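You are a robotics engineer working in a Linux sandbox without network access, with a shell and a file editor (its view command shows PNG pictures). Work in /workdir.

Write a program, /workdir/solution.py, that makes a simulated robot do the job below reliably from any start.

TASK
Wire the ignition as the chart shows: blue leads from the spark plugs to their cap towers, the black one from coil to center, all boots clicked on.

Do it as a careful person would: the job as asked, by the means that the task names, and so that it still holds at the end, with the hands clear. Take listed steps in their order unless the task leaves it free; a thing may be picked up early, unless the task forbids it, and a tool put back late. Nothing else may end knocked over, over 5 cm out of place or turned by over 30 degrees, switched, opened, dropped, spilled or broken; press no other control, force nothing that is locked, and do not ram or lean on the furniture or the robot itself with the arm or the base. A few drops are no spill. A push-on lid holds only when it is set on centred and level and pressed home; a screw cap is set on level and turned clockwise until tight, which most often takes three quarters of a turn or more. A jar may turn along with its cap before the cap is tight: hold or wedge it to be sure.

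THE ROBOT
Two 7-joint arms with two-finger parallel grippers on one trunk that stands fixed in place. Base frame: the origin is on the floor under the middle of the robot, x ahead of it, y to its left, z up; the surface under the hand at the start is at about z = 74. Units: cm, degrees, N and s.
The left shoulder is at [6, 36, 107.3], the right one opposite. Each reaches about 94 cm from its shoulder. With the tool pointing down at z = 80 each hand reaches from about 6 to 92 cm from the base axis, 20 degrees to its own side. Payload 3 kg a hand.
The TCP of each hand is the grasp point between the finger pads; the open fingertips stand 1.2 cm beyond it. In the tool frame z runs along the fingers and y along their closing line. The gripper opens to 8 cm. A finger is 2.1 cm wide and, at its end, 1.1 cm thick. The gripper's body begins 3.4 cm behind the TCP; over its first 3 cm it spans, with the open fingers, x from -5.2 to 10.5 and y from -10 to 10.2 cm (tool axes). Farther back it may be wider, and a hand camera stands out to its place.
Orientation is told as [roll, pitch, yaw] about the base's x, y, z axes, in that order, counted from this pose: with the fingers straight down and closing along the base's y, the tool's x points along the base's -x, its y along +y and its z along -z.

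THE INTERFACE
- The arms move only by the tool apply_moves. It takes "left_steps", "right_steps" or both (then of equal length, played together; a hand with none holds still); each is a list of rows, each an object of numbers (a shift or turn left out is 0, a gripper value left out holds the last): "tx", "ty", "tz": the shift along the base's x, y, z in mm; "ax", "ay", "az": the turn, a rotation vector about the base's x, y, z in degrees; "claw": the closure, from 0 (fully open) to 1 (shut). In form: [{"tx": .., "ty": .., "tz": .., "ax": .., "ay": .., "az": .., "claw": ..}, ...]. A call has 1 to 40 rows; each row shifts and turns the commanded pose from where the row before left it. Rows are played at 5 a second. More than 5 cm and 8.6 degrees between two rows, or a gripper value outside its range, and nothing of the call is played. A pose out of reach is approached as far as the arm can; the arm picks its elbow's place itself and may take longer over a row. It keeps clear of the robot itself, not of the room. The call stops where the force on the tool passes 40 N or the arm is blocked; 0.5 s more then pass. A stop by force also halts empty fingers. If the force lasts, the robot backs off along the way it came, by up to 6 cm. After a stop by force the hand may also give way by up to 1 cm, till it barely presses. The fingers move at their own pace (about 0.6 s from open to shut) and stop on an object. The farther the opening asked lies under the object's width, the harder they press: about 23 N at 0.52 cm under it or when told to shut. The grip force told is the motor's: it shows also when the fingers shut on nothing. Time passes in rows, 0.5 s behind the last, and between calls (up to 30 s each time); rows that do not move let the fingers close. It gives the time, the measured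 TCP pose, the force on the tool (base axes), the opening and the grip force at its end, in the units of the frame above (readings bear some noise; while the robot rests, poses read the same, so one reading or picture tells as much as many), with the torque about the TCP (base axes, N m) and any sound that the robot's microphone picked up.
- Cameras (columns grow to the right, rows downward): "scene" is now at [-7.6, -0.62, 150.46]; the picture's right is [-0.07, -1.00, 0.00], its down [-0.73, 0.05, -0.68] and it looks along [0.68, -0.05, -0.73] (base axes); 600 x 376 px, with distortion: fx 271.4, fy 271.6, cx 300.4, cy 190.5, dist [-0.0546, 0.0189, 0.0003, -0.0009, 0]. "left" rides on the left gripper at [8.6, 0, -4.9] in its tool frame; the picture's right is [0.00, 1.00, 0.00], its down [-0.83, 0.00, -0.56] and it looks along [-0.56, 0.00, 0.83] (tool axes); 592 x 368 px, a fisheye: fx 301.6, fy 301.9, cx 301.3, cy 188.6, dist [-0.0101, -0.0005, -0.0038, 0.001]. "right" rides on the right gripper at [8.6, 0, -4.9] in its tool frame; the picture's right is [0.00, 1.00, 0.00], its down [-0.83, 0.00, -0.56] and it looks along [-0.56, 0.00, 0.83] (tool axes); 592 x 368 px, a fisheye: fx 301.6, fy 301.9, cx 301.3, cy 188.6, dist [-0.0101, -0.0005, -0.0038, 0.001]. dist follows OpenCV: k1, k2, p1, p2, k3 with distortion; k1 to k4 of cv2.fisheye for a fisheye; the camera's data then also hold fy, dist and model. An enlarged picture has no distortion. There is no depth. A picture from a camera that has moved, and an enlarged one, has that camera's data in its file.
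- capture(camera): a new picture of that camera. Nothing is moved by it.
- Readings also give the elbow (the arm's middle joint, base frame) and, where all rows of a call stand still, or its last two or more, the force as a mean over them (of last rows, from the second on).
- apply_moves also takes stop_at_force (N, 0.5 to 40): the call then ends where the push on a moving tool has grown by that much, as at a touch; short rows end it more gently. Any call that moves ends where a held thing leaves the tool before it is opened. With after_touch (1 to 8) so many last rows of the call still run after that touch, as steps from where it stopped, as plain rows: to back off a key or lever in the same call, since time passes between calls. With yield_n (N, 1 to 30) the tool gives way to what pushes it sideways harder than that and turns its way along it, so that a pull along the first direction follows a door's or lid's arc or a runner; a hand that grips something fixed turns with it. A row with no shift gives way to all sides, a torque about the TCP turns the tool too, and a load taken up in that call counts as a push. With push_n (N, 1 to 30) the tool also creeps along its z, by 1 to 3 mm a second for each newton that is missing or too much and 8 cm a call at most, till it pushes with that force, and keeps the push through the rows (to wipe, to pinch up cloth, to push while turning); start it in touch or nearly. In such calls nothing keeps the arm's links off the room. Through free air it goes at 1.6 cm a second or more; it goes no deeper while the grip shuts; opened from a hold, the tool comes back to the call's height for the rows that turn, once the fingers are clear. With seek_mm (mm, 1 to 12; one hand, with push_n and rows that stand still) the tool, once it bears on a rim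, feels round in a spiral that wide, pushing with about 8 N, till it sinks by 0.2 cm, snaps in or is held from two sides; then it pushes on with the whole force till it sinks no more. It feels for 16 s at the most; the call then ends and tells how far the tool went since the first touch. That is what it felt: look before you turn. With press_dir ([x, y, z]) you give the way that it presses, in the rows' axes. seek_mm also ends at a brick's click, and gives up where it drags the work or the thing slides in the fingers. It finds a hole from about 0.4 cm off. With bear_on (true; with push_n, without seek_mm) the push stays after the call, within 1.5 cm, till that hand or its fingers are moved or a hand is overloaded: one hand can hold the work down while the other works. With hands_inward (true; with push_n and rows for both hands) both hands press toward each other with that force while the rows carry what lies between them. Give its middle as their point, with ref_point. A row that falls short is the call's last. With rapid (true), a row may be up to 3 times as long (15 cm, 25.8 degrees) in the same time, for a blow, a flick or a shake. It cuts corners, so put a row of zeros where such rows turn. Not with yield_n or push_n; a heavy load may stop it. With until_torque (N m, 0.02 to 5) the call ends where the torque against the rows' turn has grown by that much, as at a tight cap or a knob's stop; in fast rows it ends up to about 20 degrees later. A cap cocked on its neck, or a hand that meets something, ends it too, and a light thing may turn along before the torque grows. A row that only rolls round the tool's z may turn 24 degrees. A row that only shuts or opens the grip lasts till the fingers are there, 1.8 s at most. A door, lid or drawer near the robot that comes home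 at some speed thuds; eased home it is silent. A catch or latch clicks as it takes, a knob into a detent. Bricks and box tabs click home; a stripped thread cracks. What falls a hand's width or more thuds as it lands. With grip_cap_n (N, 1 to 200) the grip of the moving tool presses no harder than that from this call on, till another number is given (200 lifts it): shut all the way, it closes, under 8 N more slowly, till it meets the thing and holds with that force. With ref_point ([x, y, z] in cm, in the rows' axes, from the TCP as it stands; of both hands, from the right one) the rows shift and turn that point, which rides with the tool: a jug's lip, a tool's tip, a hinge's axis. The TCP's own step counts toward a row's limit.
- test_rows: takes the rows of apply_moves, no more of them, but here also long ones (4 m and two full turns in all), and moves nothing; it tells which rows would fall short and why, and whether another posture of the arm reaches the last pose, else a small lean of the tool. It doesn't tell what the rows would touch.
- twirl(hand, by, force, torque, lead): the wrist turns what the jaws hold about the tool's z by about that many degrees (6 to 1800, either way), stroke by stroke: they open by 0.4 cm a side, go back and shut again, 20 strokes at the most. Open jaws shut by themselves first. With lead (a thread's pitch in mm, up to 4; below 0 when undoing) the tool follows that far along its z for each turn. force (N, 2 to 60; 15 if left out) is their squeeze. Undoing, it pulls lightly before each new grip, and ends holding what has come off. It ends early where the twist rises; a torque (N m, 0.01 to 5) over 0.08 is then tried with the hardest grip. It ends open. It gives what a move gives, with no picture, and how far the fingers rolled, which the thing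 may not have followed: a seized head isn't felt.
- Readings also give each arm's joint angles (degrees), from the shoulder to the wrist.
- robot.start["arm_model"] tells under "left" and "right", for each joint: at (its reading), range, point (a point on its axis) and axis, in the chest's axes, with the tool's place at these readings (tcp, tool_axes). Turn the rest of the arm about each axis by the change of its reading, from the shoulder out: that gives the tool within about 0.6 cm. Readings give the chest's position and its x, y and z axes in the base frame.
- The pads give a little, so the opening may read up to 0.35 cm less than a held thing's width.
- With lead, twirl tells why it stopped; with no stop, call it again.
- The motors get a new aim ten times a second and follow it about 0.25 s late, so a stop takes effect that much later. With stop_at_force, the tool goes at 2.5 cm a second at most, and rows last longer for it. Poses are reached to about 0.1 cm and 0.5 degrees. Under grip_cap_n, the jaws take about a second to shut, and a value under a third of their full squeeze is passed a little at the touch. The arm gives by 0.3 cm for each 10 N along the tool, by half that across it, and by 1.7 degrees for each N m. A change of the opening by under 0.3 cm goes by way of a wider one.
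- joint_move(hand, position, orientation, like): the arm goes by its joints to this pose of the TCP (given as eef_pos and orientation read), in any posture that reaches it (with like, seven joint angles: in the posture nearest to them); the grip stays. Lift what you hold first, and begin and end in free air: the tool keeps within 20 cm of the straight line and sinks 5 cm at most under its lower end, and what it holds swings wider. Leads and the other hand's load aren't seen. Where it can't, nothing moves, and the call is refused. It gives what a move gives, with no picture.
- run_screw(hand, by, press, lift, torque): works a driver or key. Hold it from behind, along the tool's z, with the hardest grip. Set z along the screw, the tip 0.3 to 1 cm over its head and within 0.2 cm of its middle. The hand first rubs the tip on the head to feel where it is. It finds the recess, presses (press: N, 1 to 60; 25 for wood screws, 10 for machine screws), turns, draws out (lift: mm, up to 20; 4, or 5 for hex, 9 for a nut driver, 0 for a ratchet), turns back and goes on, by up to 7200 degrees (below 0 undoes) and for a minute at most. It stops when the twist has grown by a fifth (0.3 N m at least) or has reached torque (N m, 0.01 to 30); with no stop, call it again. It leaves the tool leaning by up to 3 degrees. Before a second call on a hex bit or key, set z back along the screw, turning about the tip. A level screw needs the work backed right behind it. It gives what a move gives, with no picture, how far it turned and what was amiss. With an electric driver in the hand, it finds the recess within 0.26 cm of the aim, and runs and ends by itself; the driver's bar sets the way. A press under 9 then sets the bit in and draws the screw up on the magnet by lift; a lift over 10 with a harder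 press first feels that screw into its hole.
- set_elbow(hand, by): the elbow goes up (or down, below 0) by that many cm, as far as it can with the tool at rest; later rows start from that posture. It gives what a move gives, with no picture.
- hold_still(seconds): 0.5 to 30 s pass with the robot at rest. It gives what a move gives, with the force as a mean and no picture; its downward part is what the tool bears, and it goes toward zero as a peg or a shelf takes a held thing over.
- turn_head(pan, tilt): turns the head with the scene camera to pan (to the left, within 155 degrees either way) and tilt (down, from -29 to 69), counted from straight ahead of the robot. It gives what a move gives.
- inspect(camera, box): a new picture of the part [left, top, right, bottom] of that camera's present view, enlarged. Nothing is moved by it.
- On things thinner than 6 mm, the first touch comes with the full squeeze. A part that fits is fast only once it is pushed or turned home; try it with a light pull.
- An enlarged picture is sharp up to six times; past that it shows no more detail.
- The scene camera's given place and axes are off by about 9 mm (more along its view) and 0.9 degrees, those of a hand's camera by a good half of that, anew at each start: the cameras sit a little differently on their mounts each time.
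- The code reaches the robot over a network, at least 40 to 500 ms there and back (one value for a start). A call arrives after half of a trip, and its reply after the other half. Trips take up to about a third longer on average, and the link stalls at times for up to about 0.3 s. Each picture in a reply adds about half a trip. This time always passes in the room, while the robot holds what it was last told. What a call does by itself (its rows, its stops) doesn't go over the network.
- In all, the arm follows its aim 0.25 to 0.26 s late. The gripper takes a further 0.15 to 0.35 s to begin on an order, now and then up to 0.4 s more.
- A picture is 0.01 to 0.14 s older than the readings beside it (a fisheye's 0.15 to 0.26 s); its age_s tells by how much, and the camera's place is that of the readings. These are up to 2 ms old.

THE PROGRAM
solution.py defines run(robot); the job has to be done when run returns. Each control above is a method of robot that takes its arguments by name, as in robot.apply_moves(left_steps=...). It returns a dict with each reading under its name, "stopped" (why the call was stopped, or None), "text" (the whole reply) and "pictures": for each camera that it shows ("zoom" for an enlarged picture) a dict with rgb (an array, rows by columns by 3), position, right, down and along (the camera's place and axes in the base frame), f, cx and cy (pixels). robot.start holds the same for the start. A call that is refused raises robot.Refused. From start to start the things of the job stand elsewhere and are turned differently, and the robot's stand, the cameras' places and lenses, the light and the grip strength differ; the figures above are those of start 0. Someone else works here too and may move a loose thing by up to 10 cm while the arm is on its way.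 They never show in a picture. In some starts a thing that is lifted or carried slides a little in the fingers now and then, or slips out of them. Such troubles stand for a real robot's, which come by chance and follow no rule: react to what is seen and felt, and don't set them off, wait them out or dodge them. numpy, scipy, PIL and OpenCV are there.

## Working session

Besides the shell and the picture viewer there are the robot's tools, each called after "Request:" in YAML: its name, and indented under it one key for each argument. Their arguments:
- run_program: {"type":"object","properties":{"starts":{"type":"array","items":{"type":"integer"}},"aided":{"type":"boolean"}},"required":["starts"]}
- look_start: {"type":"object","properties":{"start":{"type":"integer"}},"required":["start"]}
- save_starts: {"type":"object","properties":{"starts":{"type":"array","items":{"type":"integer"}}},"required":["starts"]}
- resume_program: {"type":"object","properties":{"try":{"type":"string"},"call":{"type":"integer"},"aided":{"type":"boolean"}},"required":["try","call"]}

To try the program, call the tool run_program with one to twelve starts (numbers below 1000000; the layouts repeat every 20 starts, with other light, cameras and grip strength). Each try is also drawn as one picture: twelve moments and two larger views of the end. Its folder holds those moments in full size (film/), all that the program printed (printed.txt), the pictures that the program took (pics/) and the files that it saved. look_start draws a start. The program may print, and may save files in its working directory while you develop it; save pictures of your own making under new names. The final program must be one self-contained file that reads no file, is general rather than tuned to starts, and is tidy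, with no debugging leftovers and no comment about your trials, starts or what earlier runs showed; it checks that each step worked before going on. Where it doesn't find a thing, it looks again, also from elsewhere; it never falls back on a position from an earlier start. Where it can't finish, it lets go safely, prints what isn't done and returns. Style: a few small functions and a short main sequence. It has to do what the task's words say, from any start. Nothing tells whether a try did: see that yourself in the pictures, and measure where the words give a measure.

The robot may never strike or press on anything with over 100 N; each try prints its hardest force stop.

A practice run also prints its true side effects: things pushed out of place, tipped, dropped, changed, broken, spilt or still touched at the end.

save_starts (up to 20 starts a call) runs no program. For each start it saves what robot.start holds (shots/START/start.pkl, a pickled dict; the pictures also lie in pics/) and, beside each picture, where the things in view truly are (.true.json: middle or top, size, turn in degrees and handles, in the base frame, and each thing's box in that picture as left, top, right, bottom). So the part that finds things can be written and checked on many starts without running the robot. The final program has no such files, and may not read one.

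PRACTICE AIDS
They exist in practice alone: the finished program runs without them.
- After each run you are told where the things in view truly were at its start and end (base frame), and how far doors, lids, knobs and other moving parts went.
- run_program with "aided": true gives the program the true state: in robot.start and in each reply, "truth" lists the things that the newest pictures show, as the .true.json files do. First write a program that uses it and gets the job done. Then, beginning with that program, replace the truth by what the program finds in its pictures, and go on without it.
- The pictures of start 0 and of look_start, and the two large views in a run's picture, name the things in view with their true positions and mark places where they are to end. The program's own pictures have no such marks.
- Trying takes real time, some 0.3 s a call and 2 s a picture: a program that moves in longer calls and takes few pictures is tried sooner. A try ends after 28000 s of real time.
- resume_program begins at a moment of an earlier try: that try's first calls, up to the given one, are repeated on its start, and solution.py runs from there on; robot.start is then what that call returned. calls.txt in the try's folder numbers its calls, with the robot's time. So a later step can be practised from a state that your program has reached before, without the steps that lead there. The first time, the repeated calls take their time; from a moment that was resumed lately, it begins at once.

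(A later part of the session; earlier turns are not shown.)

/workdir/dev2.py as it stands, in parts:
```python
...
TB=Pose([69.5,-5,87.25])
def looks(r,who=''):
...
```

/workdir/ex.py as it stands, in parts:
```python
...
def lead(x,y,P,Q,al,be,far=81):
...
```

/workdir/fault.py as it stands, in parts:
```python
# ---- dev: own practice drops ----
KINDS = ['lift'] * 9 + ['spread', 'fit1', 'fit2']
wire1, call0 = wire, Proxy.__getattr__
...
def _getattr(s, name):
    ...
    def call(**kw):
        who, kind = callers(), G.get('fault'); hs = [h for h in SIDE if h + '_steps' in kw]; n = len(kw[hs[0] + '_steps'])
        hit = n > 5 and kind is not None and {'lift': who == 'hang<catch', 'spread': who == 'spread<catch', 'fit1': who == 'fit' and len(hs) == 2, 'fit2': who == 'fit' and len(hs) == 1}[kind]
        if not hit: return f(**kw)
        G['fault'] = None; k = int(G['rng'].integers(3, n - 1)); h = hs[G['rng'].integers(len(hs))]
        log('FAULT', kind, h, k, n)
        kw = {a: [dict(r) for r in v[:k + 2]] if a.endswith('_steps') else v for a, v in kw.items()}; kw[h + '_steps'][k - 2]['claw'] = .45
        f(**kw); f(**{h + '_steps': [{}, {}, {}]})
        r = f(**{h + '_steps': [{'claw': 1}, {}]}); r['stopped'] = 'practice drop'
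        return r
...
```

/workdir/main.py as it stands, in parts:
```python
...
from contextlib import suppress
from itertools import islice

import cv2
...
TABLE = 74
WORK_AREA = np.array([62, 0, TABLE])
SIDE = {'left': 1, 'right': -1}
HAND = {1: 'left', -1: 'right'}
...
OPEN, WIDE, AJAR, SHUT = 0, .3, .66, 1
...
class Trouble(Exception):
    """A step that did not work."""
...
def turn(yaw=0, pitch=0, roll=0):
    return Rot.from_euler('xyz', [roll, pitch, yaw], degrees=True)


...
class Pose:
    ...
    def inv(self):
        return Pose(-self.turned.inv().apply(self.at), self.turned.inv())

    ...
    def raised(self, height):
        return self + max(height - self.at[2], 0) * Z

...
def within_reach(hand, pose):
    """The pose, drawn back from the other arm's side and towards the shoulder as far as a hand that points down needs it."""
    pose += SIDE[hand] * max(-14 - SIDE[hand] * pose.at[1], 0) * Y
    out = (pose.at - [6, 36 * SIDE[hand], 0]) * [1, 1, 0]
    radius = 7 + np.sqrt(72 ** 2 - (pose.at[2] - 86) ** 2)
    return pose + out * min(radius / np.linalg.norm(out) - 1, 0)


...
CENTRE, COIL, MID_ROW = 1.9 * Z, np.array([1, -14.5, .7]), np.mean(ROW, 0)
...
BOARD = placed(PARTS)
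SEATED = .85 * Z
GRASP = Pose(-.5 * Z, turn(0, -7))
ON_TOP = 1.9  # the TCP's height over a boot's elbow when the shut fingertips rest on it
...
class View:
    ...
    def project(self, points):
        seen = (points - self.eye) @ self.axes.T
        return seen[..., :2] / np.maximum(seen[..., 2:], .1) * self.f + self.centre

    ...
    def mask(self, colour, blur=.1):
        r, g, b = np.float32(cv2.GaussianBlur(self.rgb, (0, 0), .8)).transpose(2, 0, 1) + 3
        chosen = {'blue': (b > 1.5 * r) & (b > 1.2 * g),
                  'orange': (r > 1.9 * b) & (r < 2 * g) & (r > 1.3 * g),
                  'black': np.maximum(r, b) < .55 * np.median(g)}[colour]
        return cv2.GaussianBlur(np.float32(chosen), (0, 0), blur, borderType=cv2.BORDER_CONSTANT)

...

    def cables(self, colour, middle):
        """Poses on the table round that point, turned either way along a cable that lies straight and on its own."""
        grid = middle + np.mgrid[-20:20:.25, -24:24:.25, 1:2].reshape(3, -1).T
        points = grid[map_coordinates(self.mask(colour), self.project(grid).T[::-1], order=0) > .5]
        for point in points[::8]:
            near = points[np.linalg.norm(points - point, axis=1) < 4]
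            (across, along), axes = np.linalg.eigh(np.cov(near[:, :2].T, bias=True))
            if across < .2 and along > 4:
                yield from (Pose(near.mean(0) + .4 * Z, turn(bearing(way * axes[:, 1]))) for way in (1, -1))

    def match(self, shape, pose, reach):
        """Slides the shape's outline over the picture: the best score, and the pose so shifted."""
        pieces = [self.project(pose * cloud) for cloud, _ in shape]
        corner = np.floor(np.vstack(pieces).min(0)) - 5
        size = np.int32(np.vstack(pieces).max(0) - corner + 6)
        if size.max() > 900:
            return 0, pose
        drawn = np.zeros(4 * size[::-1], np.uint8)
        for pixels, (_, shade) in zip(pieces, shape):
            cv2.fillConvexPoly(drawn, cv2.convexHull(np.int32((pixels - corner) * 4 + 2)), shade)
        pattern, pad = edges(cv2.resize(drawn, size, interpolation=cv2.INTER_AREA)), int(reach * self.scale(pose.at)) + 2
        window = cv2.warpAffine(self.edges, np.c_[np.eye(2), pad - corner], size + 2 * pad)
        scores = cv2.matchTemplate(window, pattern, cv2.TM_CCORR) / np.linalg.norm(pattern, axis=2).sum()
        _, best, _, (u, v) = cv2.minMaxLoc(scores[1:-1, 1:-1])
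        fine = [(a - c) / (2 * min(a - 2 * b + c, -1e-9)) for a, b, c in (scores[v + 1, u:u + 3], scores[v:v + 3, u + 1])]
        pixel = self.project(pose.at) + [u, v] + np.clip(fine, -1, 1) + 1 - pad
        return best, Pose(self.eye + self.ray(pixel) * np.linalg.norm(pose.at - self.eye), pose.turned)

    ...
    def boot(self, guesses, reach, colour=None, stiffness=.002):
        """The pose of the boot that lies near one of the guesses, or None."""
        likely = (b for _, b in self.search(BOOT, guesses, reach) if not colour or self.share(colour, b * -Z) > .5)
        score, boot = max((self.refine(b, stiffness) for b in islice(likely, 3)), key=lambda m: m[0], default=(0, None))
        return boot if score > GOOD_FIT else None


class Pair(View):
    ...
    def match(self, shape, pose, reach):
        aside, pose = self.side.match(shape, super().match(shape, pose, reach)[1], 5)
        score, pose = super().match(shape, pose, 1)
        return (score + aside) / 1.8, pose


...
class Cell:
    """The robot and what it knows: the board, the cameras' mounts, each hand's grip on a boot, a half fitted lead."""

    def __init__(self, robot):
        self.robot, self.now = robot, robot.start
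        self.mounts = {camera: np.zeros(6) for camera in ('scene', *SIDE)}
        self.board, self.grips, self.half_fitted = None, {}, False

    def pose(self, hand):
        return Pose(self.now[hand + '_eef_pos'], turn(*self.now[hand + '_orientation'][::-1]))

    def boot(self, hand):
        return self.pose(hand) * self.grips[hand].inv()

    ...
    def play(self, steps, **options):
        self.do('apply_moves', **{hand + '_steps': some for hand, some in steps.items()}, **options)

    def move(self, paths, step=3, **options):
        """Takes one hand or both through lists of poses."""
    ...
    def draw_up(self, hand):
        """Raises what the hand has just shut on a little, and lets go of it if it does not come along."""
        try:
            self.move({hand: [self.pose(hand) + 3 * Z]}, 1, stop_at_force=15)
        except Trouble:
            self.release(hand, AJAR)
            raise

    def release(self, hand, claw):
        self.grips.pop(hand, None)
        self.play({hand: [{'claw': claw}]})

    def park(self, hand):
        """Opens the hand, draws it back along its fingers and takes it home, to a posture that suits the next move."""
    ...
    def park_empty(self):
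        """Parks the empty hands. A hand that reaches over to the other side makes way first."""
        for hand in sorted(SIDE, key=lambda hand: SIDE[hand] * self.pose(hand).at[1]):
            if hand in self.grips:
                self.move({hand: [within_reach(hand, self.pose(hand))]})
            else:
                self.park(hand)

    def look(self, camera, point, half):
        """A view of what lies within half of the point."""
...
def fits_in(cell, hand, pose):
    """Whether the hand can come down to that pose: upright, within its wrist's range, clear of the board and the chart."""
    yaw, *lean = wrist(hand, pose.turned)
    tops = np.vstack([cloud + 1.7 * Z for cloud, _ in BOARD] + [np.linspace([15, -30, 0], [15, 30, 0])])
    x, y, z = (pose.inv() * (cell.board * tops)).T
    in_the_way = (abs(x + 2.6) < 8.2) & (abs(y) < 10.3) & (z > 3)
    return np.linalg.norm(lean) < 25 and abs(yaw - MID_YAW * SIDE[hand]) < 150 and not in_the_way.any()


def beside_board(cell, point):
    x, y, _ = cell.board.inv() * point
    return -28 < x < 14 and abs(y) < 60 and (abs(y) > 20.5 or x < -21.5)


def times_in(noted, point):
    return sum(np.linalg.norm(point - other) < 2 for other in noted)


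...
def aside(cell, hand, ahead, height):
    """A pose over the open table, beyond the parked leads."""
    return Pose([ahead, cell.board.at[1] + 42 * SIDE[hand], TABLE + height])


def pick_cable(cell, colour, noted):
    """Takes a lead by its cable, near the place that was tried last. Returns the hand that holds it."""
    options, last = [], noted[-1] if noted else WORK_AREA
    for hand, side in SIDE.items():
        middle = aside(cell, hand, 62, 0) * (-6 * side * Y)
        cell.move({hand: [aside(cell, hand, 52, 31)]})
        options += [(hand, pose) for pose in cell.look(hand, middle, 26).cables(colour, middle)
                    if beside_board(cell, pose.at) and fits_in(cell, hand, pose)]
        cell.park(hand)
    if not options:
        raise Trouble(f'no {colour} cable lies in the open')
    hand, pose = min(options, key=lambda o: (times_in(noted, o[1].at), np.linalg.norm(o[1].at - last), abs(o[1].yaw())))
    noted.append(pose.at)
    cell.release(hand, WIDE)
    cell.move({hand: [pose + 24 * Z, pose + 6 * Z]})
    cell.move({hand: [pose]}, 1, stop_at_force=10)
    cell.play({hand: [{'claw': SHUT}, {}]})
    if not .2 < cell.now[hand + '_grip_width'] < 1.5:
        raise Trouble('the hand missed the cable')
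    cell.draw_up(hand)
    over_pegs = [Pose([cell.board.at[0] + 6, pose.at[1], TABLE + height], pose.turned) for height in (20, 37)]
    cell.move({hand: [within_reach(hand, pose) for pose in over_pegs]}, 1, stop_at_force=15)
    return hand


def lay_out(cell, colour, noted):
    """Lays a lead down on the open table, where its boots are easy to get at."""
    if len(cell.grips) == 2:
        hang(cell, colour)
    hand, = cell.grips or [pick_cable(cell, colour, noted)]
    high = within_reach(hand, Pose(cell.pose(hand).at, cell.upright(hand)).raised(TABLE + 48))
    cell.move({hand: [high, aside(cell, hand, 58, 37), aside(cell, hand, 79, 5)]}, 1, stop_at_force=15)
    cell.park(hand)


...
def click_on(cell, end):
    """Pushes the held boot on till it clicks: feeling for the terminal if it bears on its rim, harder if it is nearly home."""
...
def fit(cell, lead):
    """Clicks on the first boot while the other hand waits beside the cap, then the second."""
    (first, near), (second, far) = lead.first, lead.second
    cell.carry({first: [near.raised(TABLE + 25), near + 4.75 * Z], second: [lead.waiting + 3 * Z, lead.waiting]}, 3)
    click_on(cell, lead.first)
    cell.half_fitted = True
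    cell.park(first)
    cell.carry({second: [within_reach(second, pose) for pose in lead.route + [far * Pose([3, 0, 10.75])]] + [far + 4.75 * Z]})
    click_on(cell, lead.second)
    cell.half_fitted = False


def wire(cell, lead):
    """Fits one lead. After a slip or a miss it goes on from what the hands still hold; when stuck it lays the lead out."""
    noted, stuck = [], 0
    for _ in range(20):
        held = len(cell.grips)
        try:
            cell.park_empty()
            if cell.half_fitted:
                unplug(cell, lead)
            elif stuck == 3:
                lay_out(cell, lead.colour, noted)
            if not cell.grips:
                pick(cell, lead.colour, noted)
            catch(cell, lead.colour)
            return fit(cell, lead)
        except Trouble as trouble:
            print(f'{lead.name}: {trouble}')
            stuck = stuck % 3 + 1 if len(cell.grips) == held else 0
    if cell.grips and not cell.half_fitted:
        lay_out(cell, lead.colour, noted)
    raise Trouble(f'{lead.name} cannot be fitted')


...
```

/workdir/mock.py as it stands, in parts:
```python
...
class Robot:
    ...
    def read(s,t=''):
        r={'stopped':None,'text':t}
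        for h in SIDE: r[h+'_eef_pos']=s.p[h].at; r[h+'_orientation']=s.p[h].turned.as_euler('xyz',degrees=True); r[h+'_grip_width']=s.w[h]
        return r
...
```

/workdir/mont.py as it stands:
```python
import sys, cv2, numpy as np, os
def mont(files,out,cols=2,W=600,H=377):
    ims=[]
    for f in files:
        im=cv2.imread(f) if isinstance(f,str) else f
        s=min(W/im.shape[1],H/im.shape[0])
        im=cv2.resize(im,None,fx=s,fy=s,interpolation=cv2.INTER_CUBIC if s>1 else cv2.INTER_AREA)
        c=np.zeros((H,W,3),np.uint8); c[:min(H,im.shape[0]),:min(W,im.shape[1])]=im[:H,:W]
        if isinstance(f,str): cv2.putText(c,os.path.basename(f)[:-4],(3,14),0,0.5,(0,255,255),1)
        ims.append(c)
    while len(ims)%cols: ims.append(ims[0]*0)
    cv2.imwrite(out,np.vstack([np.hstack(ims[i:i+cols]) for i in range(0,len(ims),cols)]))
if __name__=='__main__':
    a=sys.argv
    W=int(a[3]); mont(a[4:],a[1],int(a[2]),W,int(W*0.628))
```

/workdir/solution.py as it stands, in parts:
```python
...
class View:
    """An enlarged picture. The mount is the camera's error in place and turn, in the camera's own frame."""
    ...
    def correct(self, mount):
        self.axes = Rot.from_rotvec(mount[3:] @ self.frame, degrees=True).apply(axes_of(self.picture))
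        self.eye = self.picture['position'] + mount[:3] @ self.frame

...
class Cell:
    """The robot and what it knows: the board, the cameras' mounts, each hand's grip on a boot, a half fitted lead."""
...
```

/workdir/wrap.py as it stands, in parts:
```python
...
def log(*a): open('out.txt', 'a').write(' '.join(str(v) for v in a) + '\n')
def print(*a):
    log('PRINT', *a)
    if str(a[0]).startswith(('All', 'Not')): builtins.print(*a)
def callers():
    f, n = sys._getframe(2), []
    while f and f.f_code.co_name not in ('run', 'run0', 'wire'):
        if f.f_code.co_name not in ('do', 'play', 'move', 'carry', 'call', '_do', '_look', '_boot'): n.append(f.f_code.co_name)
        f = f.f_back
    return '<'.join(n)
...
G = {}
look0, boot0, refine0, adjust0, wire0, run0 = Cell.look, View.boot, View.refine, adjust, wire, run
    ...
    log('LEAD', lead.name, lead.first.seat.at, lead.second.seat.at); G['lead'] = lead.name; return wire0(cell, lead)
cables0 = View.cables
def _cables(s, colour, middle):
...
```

```bash
cd /workdir && python3 - <<'E'
s=open('main.py').read()
def rep(a,b):
    global s
    assert s.count(a)==1,a
    s=s.replace(a,b)
rep("from itertools import islice\n","from itertools import islice, product\n")
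rep(s[s.index("    def cables(self"):s.index("    def match(self, shape, pose, reach):\n        \"\"\"Slides")],'''    def apart(self, colour, points):
        """How far each point looks from the nearest spot of that colour; NaN if it is out of the picture."""
        pixels = cv2.distanceTransform(np.uint8(self.mask(colour) < .5), cv2.DIST_L2, 3)
        pixels = map_coordinates(pixels, self.project(points).T[::-1], order=0, cval=np.nan)
        return pixels * np.linalg.norm(points - self.eye, axis=1) / self.f

''')
rep("self.board, self.grips, self.half_fitted = None, {}, False","self.board, self.before, self.grips, self.half_fitted = None, None, {}, False")
rep('''    """The robot and what it knows: the board, the cameras' mounts, each hand's grip on a boot, a half fitted lead."""
''','''    """The robot and what it knows: the cameras' mounts, the board, its look before this lead, each hand's grip on a boot."""
''')
rep("""    tops = np.vstack([cloud + 1.7 * Z for cloud, _ in BOARD] + [np.linspace([15, -30, 0], [15, 30, 0])])
    x, y, z = (pose.inv() * (cell.board * tops)).T
""","""    x, y, z = (pose.inv() * cell.board * TOPS).T
""")
rep("SEATED = .85 * Z\n","""CHART = np.linspace([15, -30, 5], [15, 30, 5])
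TOPS = np.vstack([np.minimum(cloud + 1.7 * Z, [np.inf, np.inf, CENTRE[2]]) for cloud, _ in BOARD] + [CHART])
SEATED = .85 * Z
""")
rep('''def beside_board(cell, point):
    x, y, _ = cell.board.inv() * point
    return -28 < x < 14 and abs(y) < 60 and (abs(y) > 20.5 or x < -21.5)
''','''def beside_board(cell, points):
    x, y, z = (cell.board.inv() * points).T
    return (abs(x + 7) < 21) & (abs(y) < 60) & (z < -9) & ((abs(y) > 20.5) | (x < -21.5))
''')
rep(s[s.index("def pick_cable("):s.index("def lay_out(")],'''def overview(cell):
    return cell.look('scene', cell.board * [-7, 0, -10], 30)


def is_new(cell, colour, points):
    return cell.before.apart(colour, points) > .5


def fell_on_board(cell, colour):
    """Whether the board shows the colour where it did not before."""
    points = cell.board * np.mgrid[-20:14:.5, -17:17:.5, -10:-9].reshape(3, -1).T
    return np.sum(is_new(cell, colour, points) & (overview(cell).apart(colour, points) == 0)) > 20


def scan(cell, colour):
    """The points over the table that have the colour from nearly all sides."""
    points = WORK_AREA + np.mgrid[-22:24:.3, -64:60:.3, .3:19:.3].reshape(3, -1).T
    points, apart = points[~(overview(cell).apart(colour, points) > .4)], []
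    for hand, side in SIDE.items():
        cell.release(hand, OPEN)
        for out, yaw in product((8, 34), (-50, 40)):
            middle = cell.board * [-7, out * side, -13]
            cell.move({hand: [Pose(middle, turn(yaw * side)) * Pose([-8, 0, 29])]})
            apart.append(cell.look(hand, middle, 26).apart(colour, points))
        cell.park(hand)
    return points[np.less(apart, .15).sum(0) >= np.maximum(.7 * np.isfinite(apart).sum(0), 3)]


def pinches(cell, points, wanted):
    """Poses with wanted points between the fingers and room for these to come down, each with the half width that is held."""
    for seed in wanted[::len(wanted) // 200 + 1]:
        near = np.vstack([points, cell.board * TOPS - 1.7 * Z])
        near = near[np.linalg.norm((near - seed)[:, :2], axis=1) < 5]
        at = near[np.linalg.norm(near - seed, axis=1) < 1.2].mean(0)
        for yaw in range(-180, 180, 15):
            hand, pose = HAND[np.sign(at[1] - cell.board.at[1])], Pose(at + .7 * Z, turn(yaw)).raised(TABLE + 1.4)
            x, y, z = (pose.inv() * near).T
            across = np.sort(np.r_[0, abs(y[(abs(x) < 1.4) & (z > -1.6)]), 9])
            half = across[np.argmax(np.diff(across) > 1.9)]
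            if 0 < half < 1.7 and fits_in(cell, hand, pose):
                yield hand, pose, half


def pick_cable(cell, colour, noted):
    """Takes a lead by any part: one that fell on the board, else one near the place tried last. Returns the hand."""
    fallen, points, last = fell_on_board(cell, colour), scan(cell, colour), noted[-1] if noted else WORK_AREA
    wanted = points[is_new(cell, colour, points) if fallen else beside_board(cell, points)]
    options = list(pinches(cell, points, wanted))
    if not options:
        raise Trouble(f'no {colour} cable lies in the open')
    hand, pose, half = min(options, key=lambda o: (times_in(noted, o[1].at), o[2] + .03 * np.linalg.norm(o[1].at - last)))
    noted.append(pose.at)
    cell.release(hand, min(1 - (half + .5) / 4, AJAR))
    cell.move({hand: [pose.raised(TABLE + 26), pose + 6 * Z]})
    cell.move({hand: [pose]}, 1, stop_at_force=10)
    cell.play({hand: [{'claw': SHUT}, {}]})
    if cell.now[hand + '_grip_width'] < .2:
        raise Trouble('the hand missed the cable')
    cell.draw_up(hand)
    over = wanted.mean(0)[:2] if fallen else [cell.board.at[0] + 6, pose.at[1]]
    lift = [pose + 12 * Z] + [Pose([*over, TABLE + height], pose.turned) for height in (30, 37)]
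    cell.move({hand: [within_reach(hand, pose) for pose in lift]}, 1, stop_at_force=8)
    return hand


''')
rep("""raised(TABLE + 48))
    cell.move({hand: [high, aside(cell, hand, 58, 37), aside(cell, hand, 79, 5)]}, 1, stop_at_force=15)
""","""raised(TABLE + 52))
    cell.move({hand: [high] + [aside(cell, hand, *place) for place in ((58, 52), (58, 37), (79, 5))]}, 1, stop_at_force=15)
""")
rep("""    noted, stuck = [], 0
    for _ in range(20):
""","""    cell.before, noted, stuck = overview(cell), [], 0
    for attempt in range(24):
""")
rep("""            elif stuck == 3:
""","""            elif stuck == 3 or 0 < attempt < 10 and not cell.grips and fell_on_board(cell, lead.colour):
""")
rep("""            wire(cell, lead)
            undone.remove(lead.name)
        cell.park_empty()
""","""            wire(cell, lead)
            undone.remove(lead.name)
""")
rep("""    click_on(cell, lead.second)
    cell.half_fitted = False
""","""    click_on(cell, lead.second)
    cell.half_fitted = False
""")
rep("""            return fit(cell, lead)
""","""            return fit(cell, lead)
""")
rep("""            wire(cell, lead)
            undone.remove(lead.name)
""","""            wire(cell, lead)
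            undone.remove(lead.name)
            cell.park_empty()
""")
open('main2.py','w').write(s)
E
tail -n +60 wrap.py; cat mock.py | head -50
```

```text
    cv2.imwrite('cab_%03d.jpg' % s.n, im); log('   CABLES', s.n, s.camera, len(ps)); return ps
View.cables = _cables
Cell.look, View.boot, View.refine = _look, _boot, _refine
def run(robot):
    G['seed'] = int(abs(sum(robot.start['left_eef_pos'])) * 100)
    try: run0(Proxy(robot))
    except Exception: log(traceback.format_exc()); builtins.print('CRASH')
import main,k4,numpy as np,sys
from main import *
np.set_printoptions(precision=1,suppress=True,linewidth=200)
class Robot:
    class Refused(Exception): pass
    def __init__(s):
        s.p={'left':Pose([61,17,111.5]),'right':Pose([52.6,-34.5,105.3])}; s.w={h:8. for h in SIDE}
        s.q={'left':np.array([12.8,4.3,6.2,106.7,-.5,69.1,19.2]),'right':np.array([1.9,-12.6,0,135.6,0,57.1,1.9])}
        s.start=s.read(); s.n=0; s.rows=0
    def read(s,t=''):
        r={'stopped':None,'text':t}
        for h in SIDE: r[h+'_eef_pos']=s.p[h].at; r[h+'_orientation']=s.p[h].turned.as_euler('xyz',degrees=True); r[h+'_grip_width']=s.w[h]
        return r
    def hold_still(s,seconds): return s.read()
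    def joint_move(s,hand,position,orientation,like):
        s.p[hand]=Pose(position); s.q[hand]=k4.step(hand,np.array(like,float),s.p[hand].at,turn())[0]; return s.read()
    def apply_moves(s,left_steps=None,right_steps=None,**kw):
        t=''; s.n+=1
        for h,st in (('left',left_steps),('right',right_steps)):
            if not st: continue
            assert 1<=len(st)<=40; s.rows+=len(st)
            if kw.get('stop_at_force')==20: st=st[:6]; t='heard: snap'
            worst=0; m=99; rng=np.array(k4.M[h]['range'])
            for r in st:
                d=np.array([r.get(k,0) for k in('tx','ty','tz')])/10; a=np.array([r.get(k,0) for k in('ax','ay','az')])
                assert np.linalg.norm(d)<=5 and np.linalg.norm(a)<=8.6,r
                s.p[h]=Pose(s.p[h].at+d,Rot.from_rotvec(a,degrees=True)*s.p[h].turned)
                if 'claw' in r: s.w[h]=max(8*(1-r['claw']),1.75)
                s.q[h],e=k4.step(h,s.q[h],s.p[h].at,s.p[h].turned); worst=max(worst,e)
                mm=np.minimum(s.q[h]-rng[:,0],rng[:,1]-s.q[h])
                if mm.min()<m: m=mm.min(); j=mm.argmin()+1
            if worst>.1 or m<4 or VERB:
                f=sys._getframe(1); names=[]
                while f: names.append(f.f_code.co_name); f=f.f_back
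                print('  ',[n for n in names if n not in('do','play','move','carry','run','<module>','wire')],h,s.p[h].at,wrist(h,s.p[h].turned),'err %.2f margin %d j%d'%(worst,m,j),s.q[h].round().astype(int))
        return s.read(t)
VERB=len(sys.argv)>1
TB=Pose([69.5,-5,87.25]); PARKED={'blue':[np.array([47,y,77.2]) for y in(16.5,21.3,26.1,30.9,-33.8,-38.6)],'black':[np.array([47,-29,77.2])]}
class V:
    def __init__(s,point): s.point=point; s.eye=point+[0,0,10]
    def cables(s,c,m): return [Pose(m+[-8,-10*np.sign(m[1]),1.4],turn(y)) for y in (30,-150)]
    def boot(s,g,reach,colour=None,stiffness=0):
        if len(g)==39: return g[19]*(HANG.pop(0) if HANG else Pose())
        if len(g)>20:
            for l in PARKED.values(): l[:]=[p for p in l if np.linalg.norm(p-s.point)>2]
            return LYING.pop(0)(s.point) if LYING else Pose([*s.point[:2],77.2])
        return g[len(g)//2]
    def share(s,c,p): return 1
    def blobs(s,c,size,h): return list(PARKED[c])
LYING=[]; HANG=[]
```

```bash
cd /workdir && python3 - <<'E'
s=open('main2.py').read()
def rep(a,b):
    global s
    assert s.count(a)==1,a
    s=s.replace(a,b)
rep("""            undone.remove(lead.name)
            cell.park_empty()
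""","""            undone.remove(lead.name)
        cell.park_empty()
""")
rep("""    cell.before, noted, stuck = overview(cell), [], 0
""","""    cell.before, noted, stuck = None, [], 0
""")
rep("""            cell.park_empty()
            if cell.half_fitted:
""","""            cell.park_empty()
            cell.before = cell.before or overview(cell)
            if cell.half_fitted:
""")
rep("""    lift = [pose + 12 * Z] + [Pose([*over, TABLE + height], pose.turned) for height in (30, 37)]
""","""    lift = [pose + 9 * Z] + [Pose([*over, TABLE + height], pose.turned) for height in (28, 37)]
""")
open('main2.py','w').write(s)
w=open('wrap.py').read()
a=w.index("cables0 = View.cables"); b=w.index("Cell.look, View.boot")
w=w[:a]+'''pinches0, fell0, lay0, draw0 = pinches, fell_on_board, lay_out, Cell.draw_up
def pinches(cell, points, wanted):
    t = time.time(); ps = list(pinches0(cell, points, wanted)); s = look0(cell, 'scene', cell.board * [-7, 0, -10], 30); im = cv2.resize(s.rgb[..., ::-1], None, fx=2, fy=2)
    n = cell.robot.n; np.savez_compressed('cloud_%03d.npz' % n, points=np.float32(points), wanted=np.float32(wanted), board=np.r_[cell.board.at, cell.board.yaw()])
    cv2.imwrite('ov_%03d.jpg' % n, im)
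    for pts, c in ((points, (255, 255, 0)), (wanted, (0, 0, 255))):
        for u, v in np.int32(2 * s.project(pts) + .5): cv2.circle(im, (int(u), int(v)), 0, c)
    for h, p, half in ps: cv2.line(im, *[tuple(np.int32(2 * s.project(p * (k * Y - .7 * Z))).tolist()) for k in (-1, 1)], (0, 255, 0), 1)
    cv2.imwrite('cab_%03d.jpg' % n, im); log('   PINCHES', n, len(points), len(wanted), len(ps), '%.1fs' % (time.time() - t)); return ps
def fell_on_board(cell, colour):
    points = cell.board * np.mgrid[-20:14:.5, -17:17:.5, -10:-9].reshape(3, -1).T
    k = np.sum(is_new(cell, colour, points) & (overview(cell).apart(colour, points) == 0)); log('   FELL', cell.robot.n, k, 'before', cell.before.n); return k > 20
def lay_out(cell, colour, noted):
    G['lay'] = G.get('lay', 0) + 1
    if G['lay'] > 4: raise KeyboardInterrupt
    lay0(cell, colour, noted); G['lay'] = 0; log('   LAID OUT')
def _draw(s, hand):
    draw0(s, hand)
    if 'pick_cable' in callers() or sys._getframe(1).f_code.co_name == 'pick_cable':
        keep = s.now; cv2.imwrite('held_%03d.jpg' % s.robot.n, look0(s, hand, s.pose(hand).at, 9).rgb[..., ::-1])
Cell.draw_up = _draw
'''+w[b:]
w=w.replace("    except Exception: log(","    except KeyboardInterrupt: builtins.print('gave up')\n    except Exception: log(")
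open('wrap2.py','w').write(w)
f=open('fault.py').read()
f=f.replace("KINDS = ['lift'] * 9 + ['spread', 'fit1', 'fit2']","KINDS = ['fit1', 'fit1', 'fit2', None, None]")
f=f.replace("G['fault'] = None; k = int(G['rng'].integers(3, n - 1));","G['fault'] = None if kind == 'lift' else 'lift'; k = int(G['rng'].integers(3, min(n - 1, 20)));")
open('fault2.py','w').write(f)
E
(cat main2.py wrap2.py fault2.py; echo "SALT = 5") > solution.py; python3 -c "import solution; print('ok')"; cat dev2.py | head -40
```

```text
import json,glob,time,numpy as np,cv2,pickle
from main import *
from mont import mont
np.set_printoptions(precision=2,suppress=True,linewidth=200)
def pic(f):
    c=json.load(open(f+'.json')); c['rgb']=cv2.imread(f+'.png')[...,::-1].copy(); c['position']=np.array(c['position']); return c
def draw(v,shape,pose,im=None,col=(0,255,0)):
    im=v.rgb[...,::-1].copy() if im is None else im
    for c,_ in shape: cv2.polylines(im,[cv2.convexHull(np.int32(v.project(pose*c)*16))],True,col,1,cv2.LINE_AA,4)
    return im
def sview(f):
    p=pic(f); return View(p,'scene',axes_of(p),np.zeros(6))
RUNS=sorted(glob.glob('runs/01[01]_start*'))
TB=Pose([69.5,-5,87.25])
def looks(r,who=''):
    num=lambda f:int(''.join(c for c in f.split('/')[-1] if c.isdigit()))
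    for f,z in zip(sorted(glob.glob(r+'/look_*.json'),key=num),sorted(glob.glob(r+'/pics/*_zoom.png'),key=num)):
        e=json.load(open(f)); n=num(f)
        if who not in e['who']: continue
        v=View(pic(z[:-4]),e['camera'],np.array(e['frame']),np.array(e['mount'])); v.n=int(n); v.e=e; v.point=np.array(e['point'])
        if e['hand']: v.hand=Pose(e['hand'][0],turn(*e['hand'][1][::-1]))
        yield vTraceback (most recent call last):
  File "<string>", line 1, in <module>
    import solution; print('ok')
    ^^^^^^^^^^^^^^^
  File "/workdir/solution.py", line 906, in <module>
    cables0 = View.cables
              ^^^^^^^^^^^
AttributeError: type object 'View' has no attribute 'cables'
```

```bash
cd /workdir && python3 - <<'E'
w=open('wrap2.py').read()
a=w.index("Cell.draw_up = _draw\n")+len("Cell.draw_up = _draw\n"); b=w.rindex("Cell.look, View.boot")
open('wrap2.py','w').write(w[:a]+w[b:])
E
tail -12 wrap2.py; (cat main2.py wrap2.py fault2.py; echo "SALT = 5") > solution.py; python3 -c "import solution; print('ok')"
sed 's/from main import/from main2 import/' dev2.py > dev3.py
cat > t1.py <<'E'
from dev3 import *
import main2
r=sorted(glob.glob('runs/026_start*'))[0]
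vs=list(looks(r)); last={v.camera:v.e['mount'] for v in vs[:16]}
sv=[v for v in vs if v.e['who'].endswith('survey') and v.camera!='scene']; print(len(sv))
for v in vs: v.correct(np.array(last[v.camera]))
class C:
    board=TB; it=iter(sv)
    def look(s,cam,p,h): return vs[0] if cam=='scene' else next(s.it)
    def release(s,*a): pass
    def move(s,*a,**k): pass
    def park(s,*a): pass
c=C(); t=time.time(); P=scan(c,'blue'); print(P.shape,time.time()-t)
c.before=vs[0]; print(fell_on_board(c,'blue'))
W=P[beside_board(c,P)]; t=time.time(); o=list(pinches(c,P,W)); print(len(W),len(o),time.time()-t)
for h,p,half in sorted(o,key=lambda o:o[2])[:8]: print(h,p.at,p.yaw(),half)
print(beside_board(c,np.array([47,21,76.])))
E
python3 t1.py
```

```text
    lay0(cell, colour, noted); G['lay'] = 0; log('   LAID OUT')
def _draw(s, hand):
    draw0(s, hand)
    if 'pick_cable' in callers() or sys._getframe(1).f_code.co_name == 'pick_cable':
        keep = s.now; cv2.imwrite('held_%03d.jpg' % s.robot.n, look0(s, hand, s.pose(hand).at, 9).rgb[..., ::-1])
Cell.draw_up = _draw
Cell.look, View.boot, View.refine = _look, _boot, _refine
def run(robot):
    G['seed'] = int(abs(sum(robot.start['left_eef_pos'])) * 100)
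    try: run0(Proxy(robot))
    except KeyboardInterrupt: builtins.print('gave up')
    except Exception: log(traceback.format_exc()); builtins.print('CRASH')
ok
0Traceback (most recent call last):
  File "/workdir/t1.py", line 13, in <module>
    c=C(); t=time.time(); P=scan(c,'blue'); print(P.shape,time.time()-t)
                            ~~~~^^^^^^^^^^
  File "/workdir/main2.py", line 566, in scan
    points, apart = points[~(overview(cell).apart(colour, points) > .4)], []
                             ~~~~~~~~^^^^^^
  File "/workdir/main2.py", line 550, in overview
    return cell.look('scene', cell.board * [-7, 0, -10], 30)
           ~~~~~~~~~^^^^^^^^^^^^^^^^^^^^^^^^^^^^^^^^^^^^^^^^
  File "/workdir/t1.py", line 9, in look
    def look(s,cam,p,h): return vs[0] if cam=='scene' else next(s.it)
                                ~~^^^
IndexError: list index out of range
```

```bash
cd /workdir && ls -d runs/026_* | head -3; ls runs/026_start26 | head; ls runs/026_start26/pics | head -3; ls -d runs/027_* ; ls runs/027_start24/pics | wc -l; df -h . | tail -1
```

```text
runs/026_start22
runs/026_start23
runs/026_start26
calls.txt
film.png
fit_072.jpg
fit_077.jpg
fit_087.jpg
fit_098.jpg
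fit_101.jpg
fit_106.jpg
fit_117.jpg
fit_134.jpg
runs/027_start12
runs/027_start14
runs/027_start17
runs/027_start19
runs/027_start20
runs/027_start24
runs/027_start28
runs/027_start31
550
/dev/vda        252G  4.9G   77G   7% /ls: cannot access 'runs/026_start26/pics': No such file or directory
```

```bash
cd /workdir && sed -i "s/r=sorted(glob.glob('runs\/026_start\*'))\[0\]/r='runs\/027_start24'/" t1.py && python3 t1.py
```

```text
8
(11369, 3) 1.92191743850708
False
8085 143 0.4658186435699463
right [ 64.   -37.86  75.4 ] -180.0 0.6374999999999886
right [ 64.   -37.86  75.4 ] 0.0 0.6374999999999886
right [ 58.21 -32.94  76.25] -180.0 0.7578947368421112
right [ 58.21 -32.94  76.25] 0.0 0.7578947368421112
left [62.48 16.32 75.4 ] -180.0 0.8189189189189179
right [ 58.21 -32.94  76.25] -165.0 0.8475903675610397
right [ 58.21 -32.94  76.25] 15.000000000000002 0.8475903675610397
right [ 64.66 -33.09  75.64] -180.0 0.9053571428571487
True
```

```bash
cd /workdir && python3 - <<'E'
s=open('main2.py').read()
a="""    hand, pose, half = min(options, key=lambda o: (times_in(noted, o[1].at), o[2] + .03 * np.linalg.norm(o[1].at - last)))
"""
b="""    options.sort(key=lambda o: o[2] + np.linalg.norm(o[1].at - last) / 30 + abs(o[1].yaw()) / 900)
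    hand, pose, half = min(options, key=lambda o: times_in(noted, o[1].at))
"""
assert a in s
open('main2.py','w').write(s.replace(a,b))
E
(cat main2.py wrap2.py fault2.py; echo "SALT = 5") > solution.py; python3 -c "import solution; print('ok')"
```

```text
ok
```

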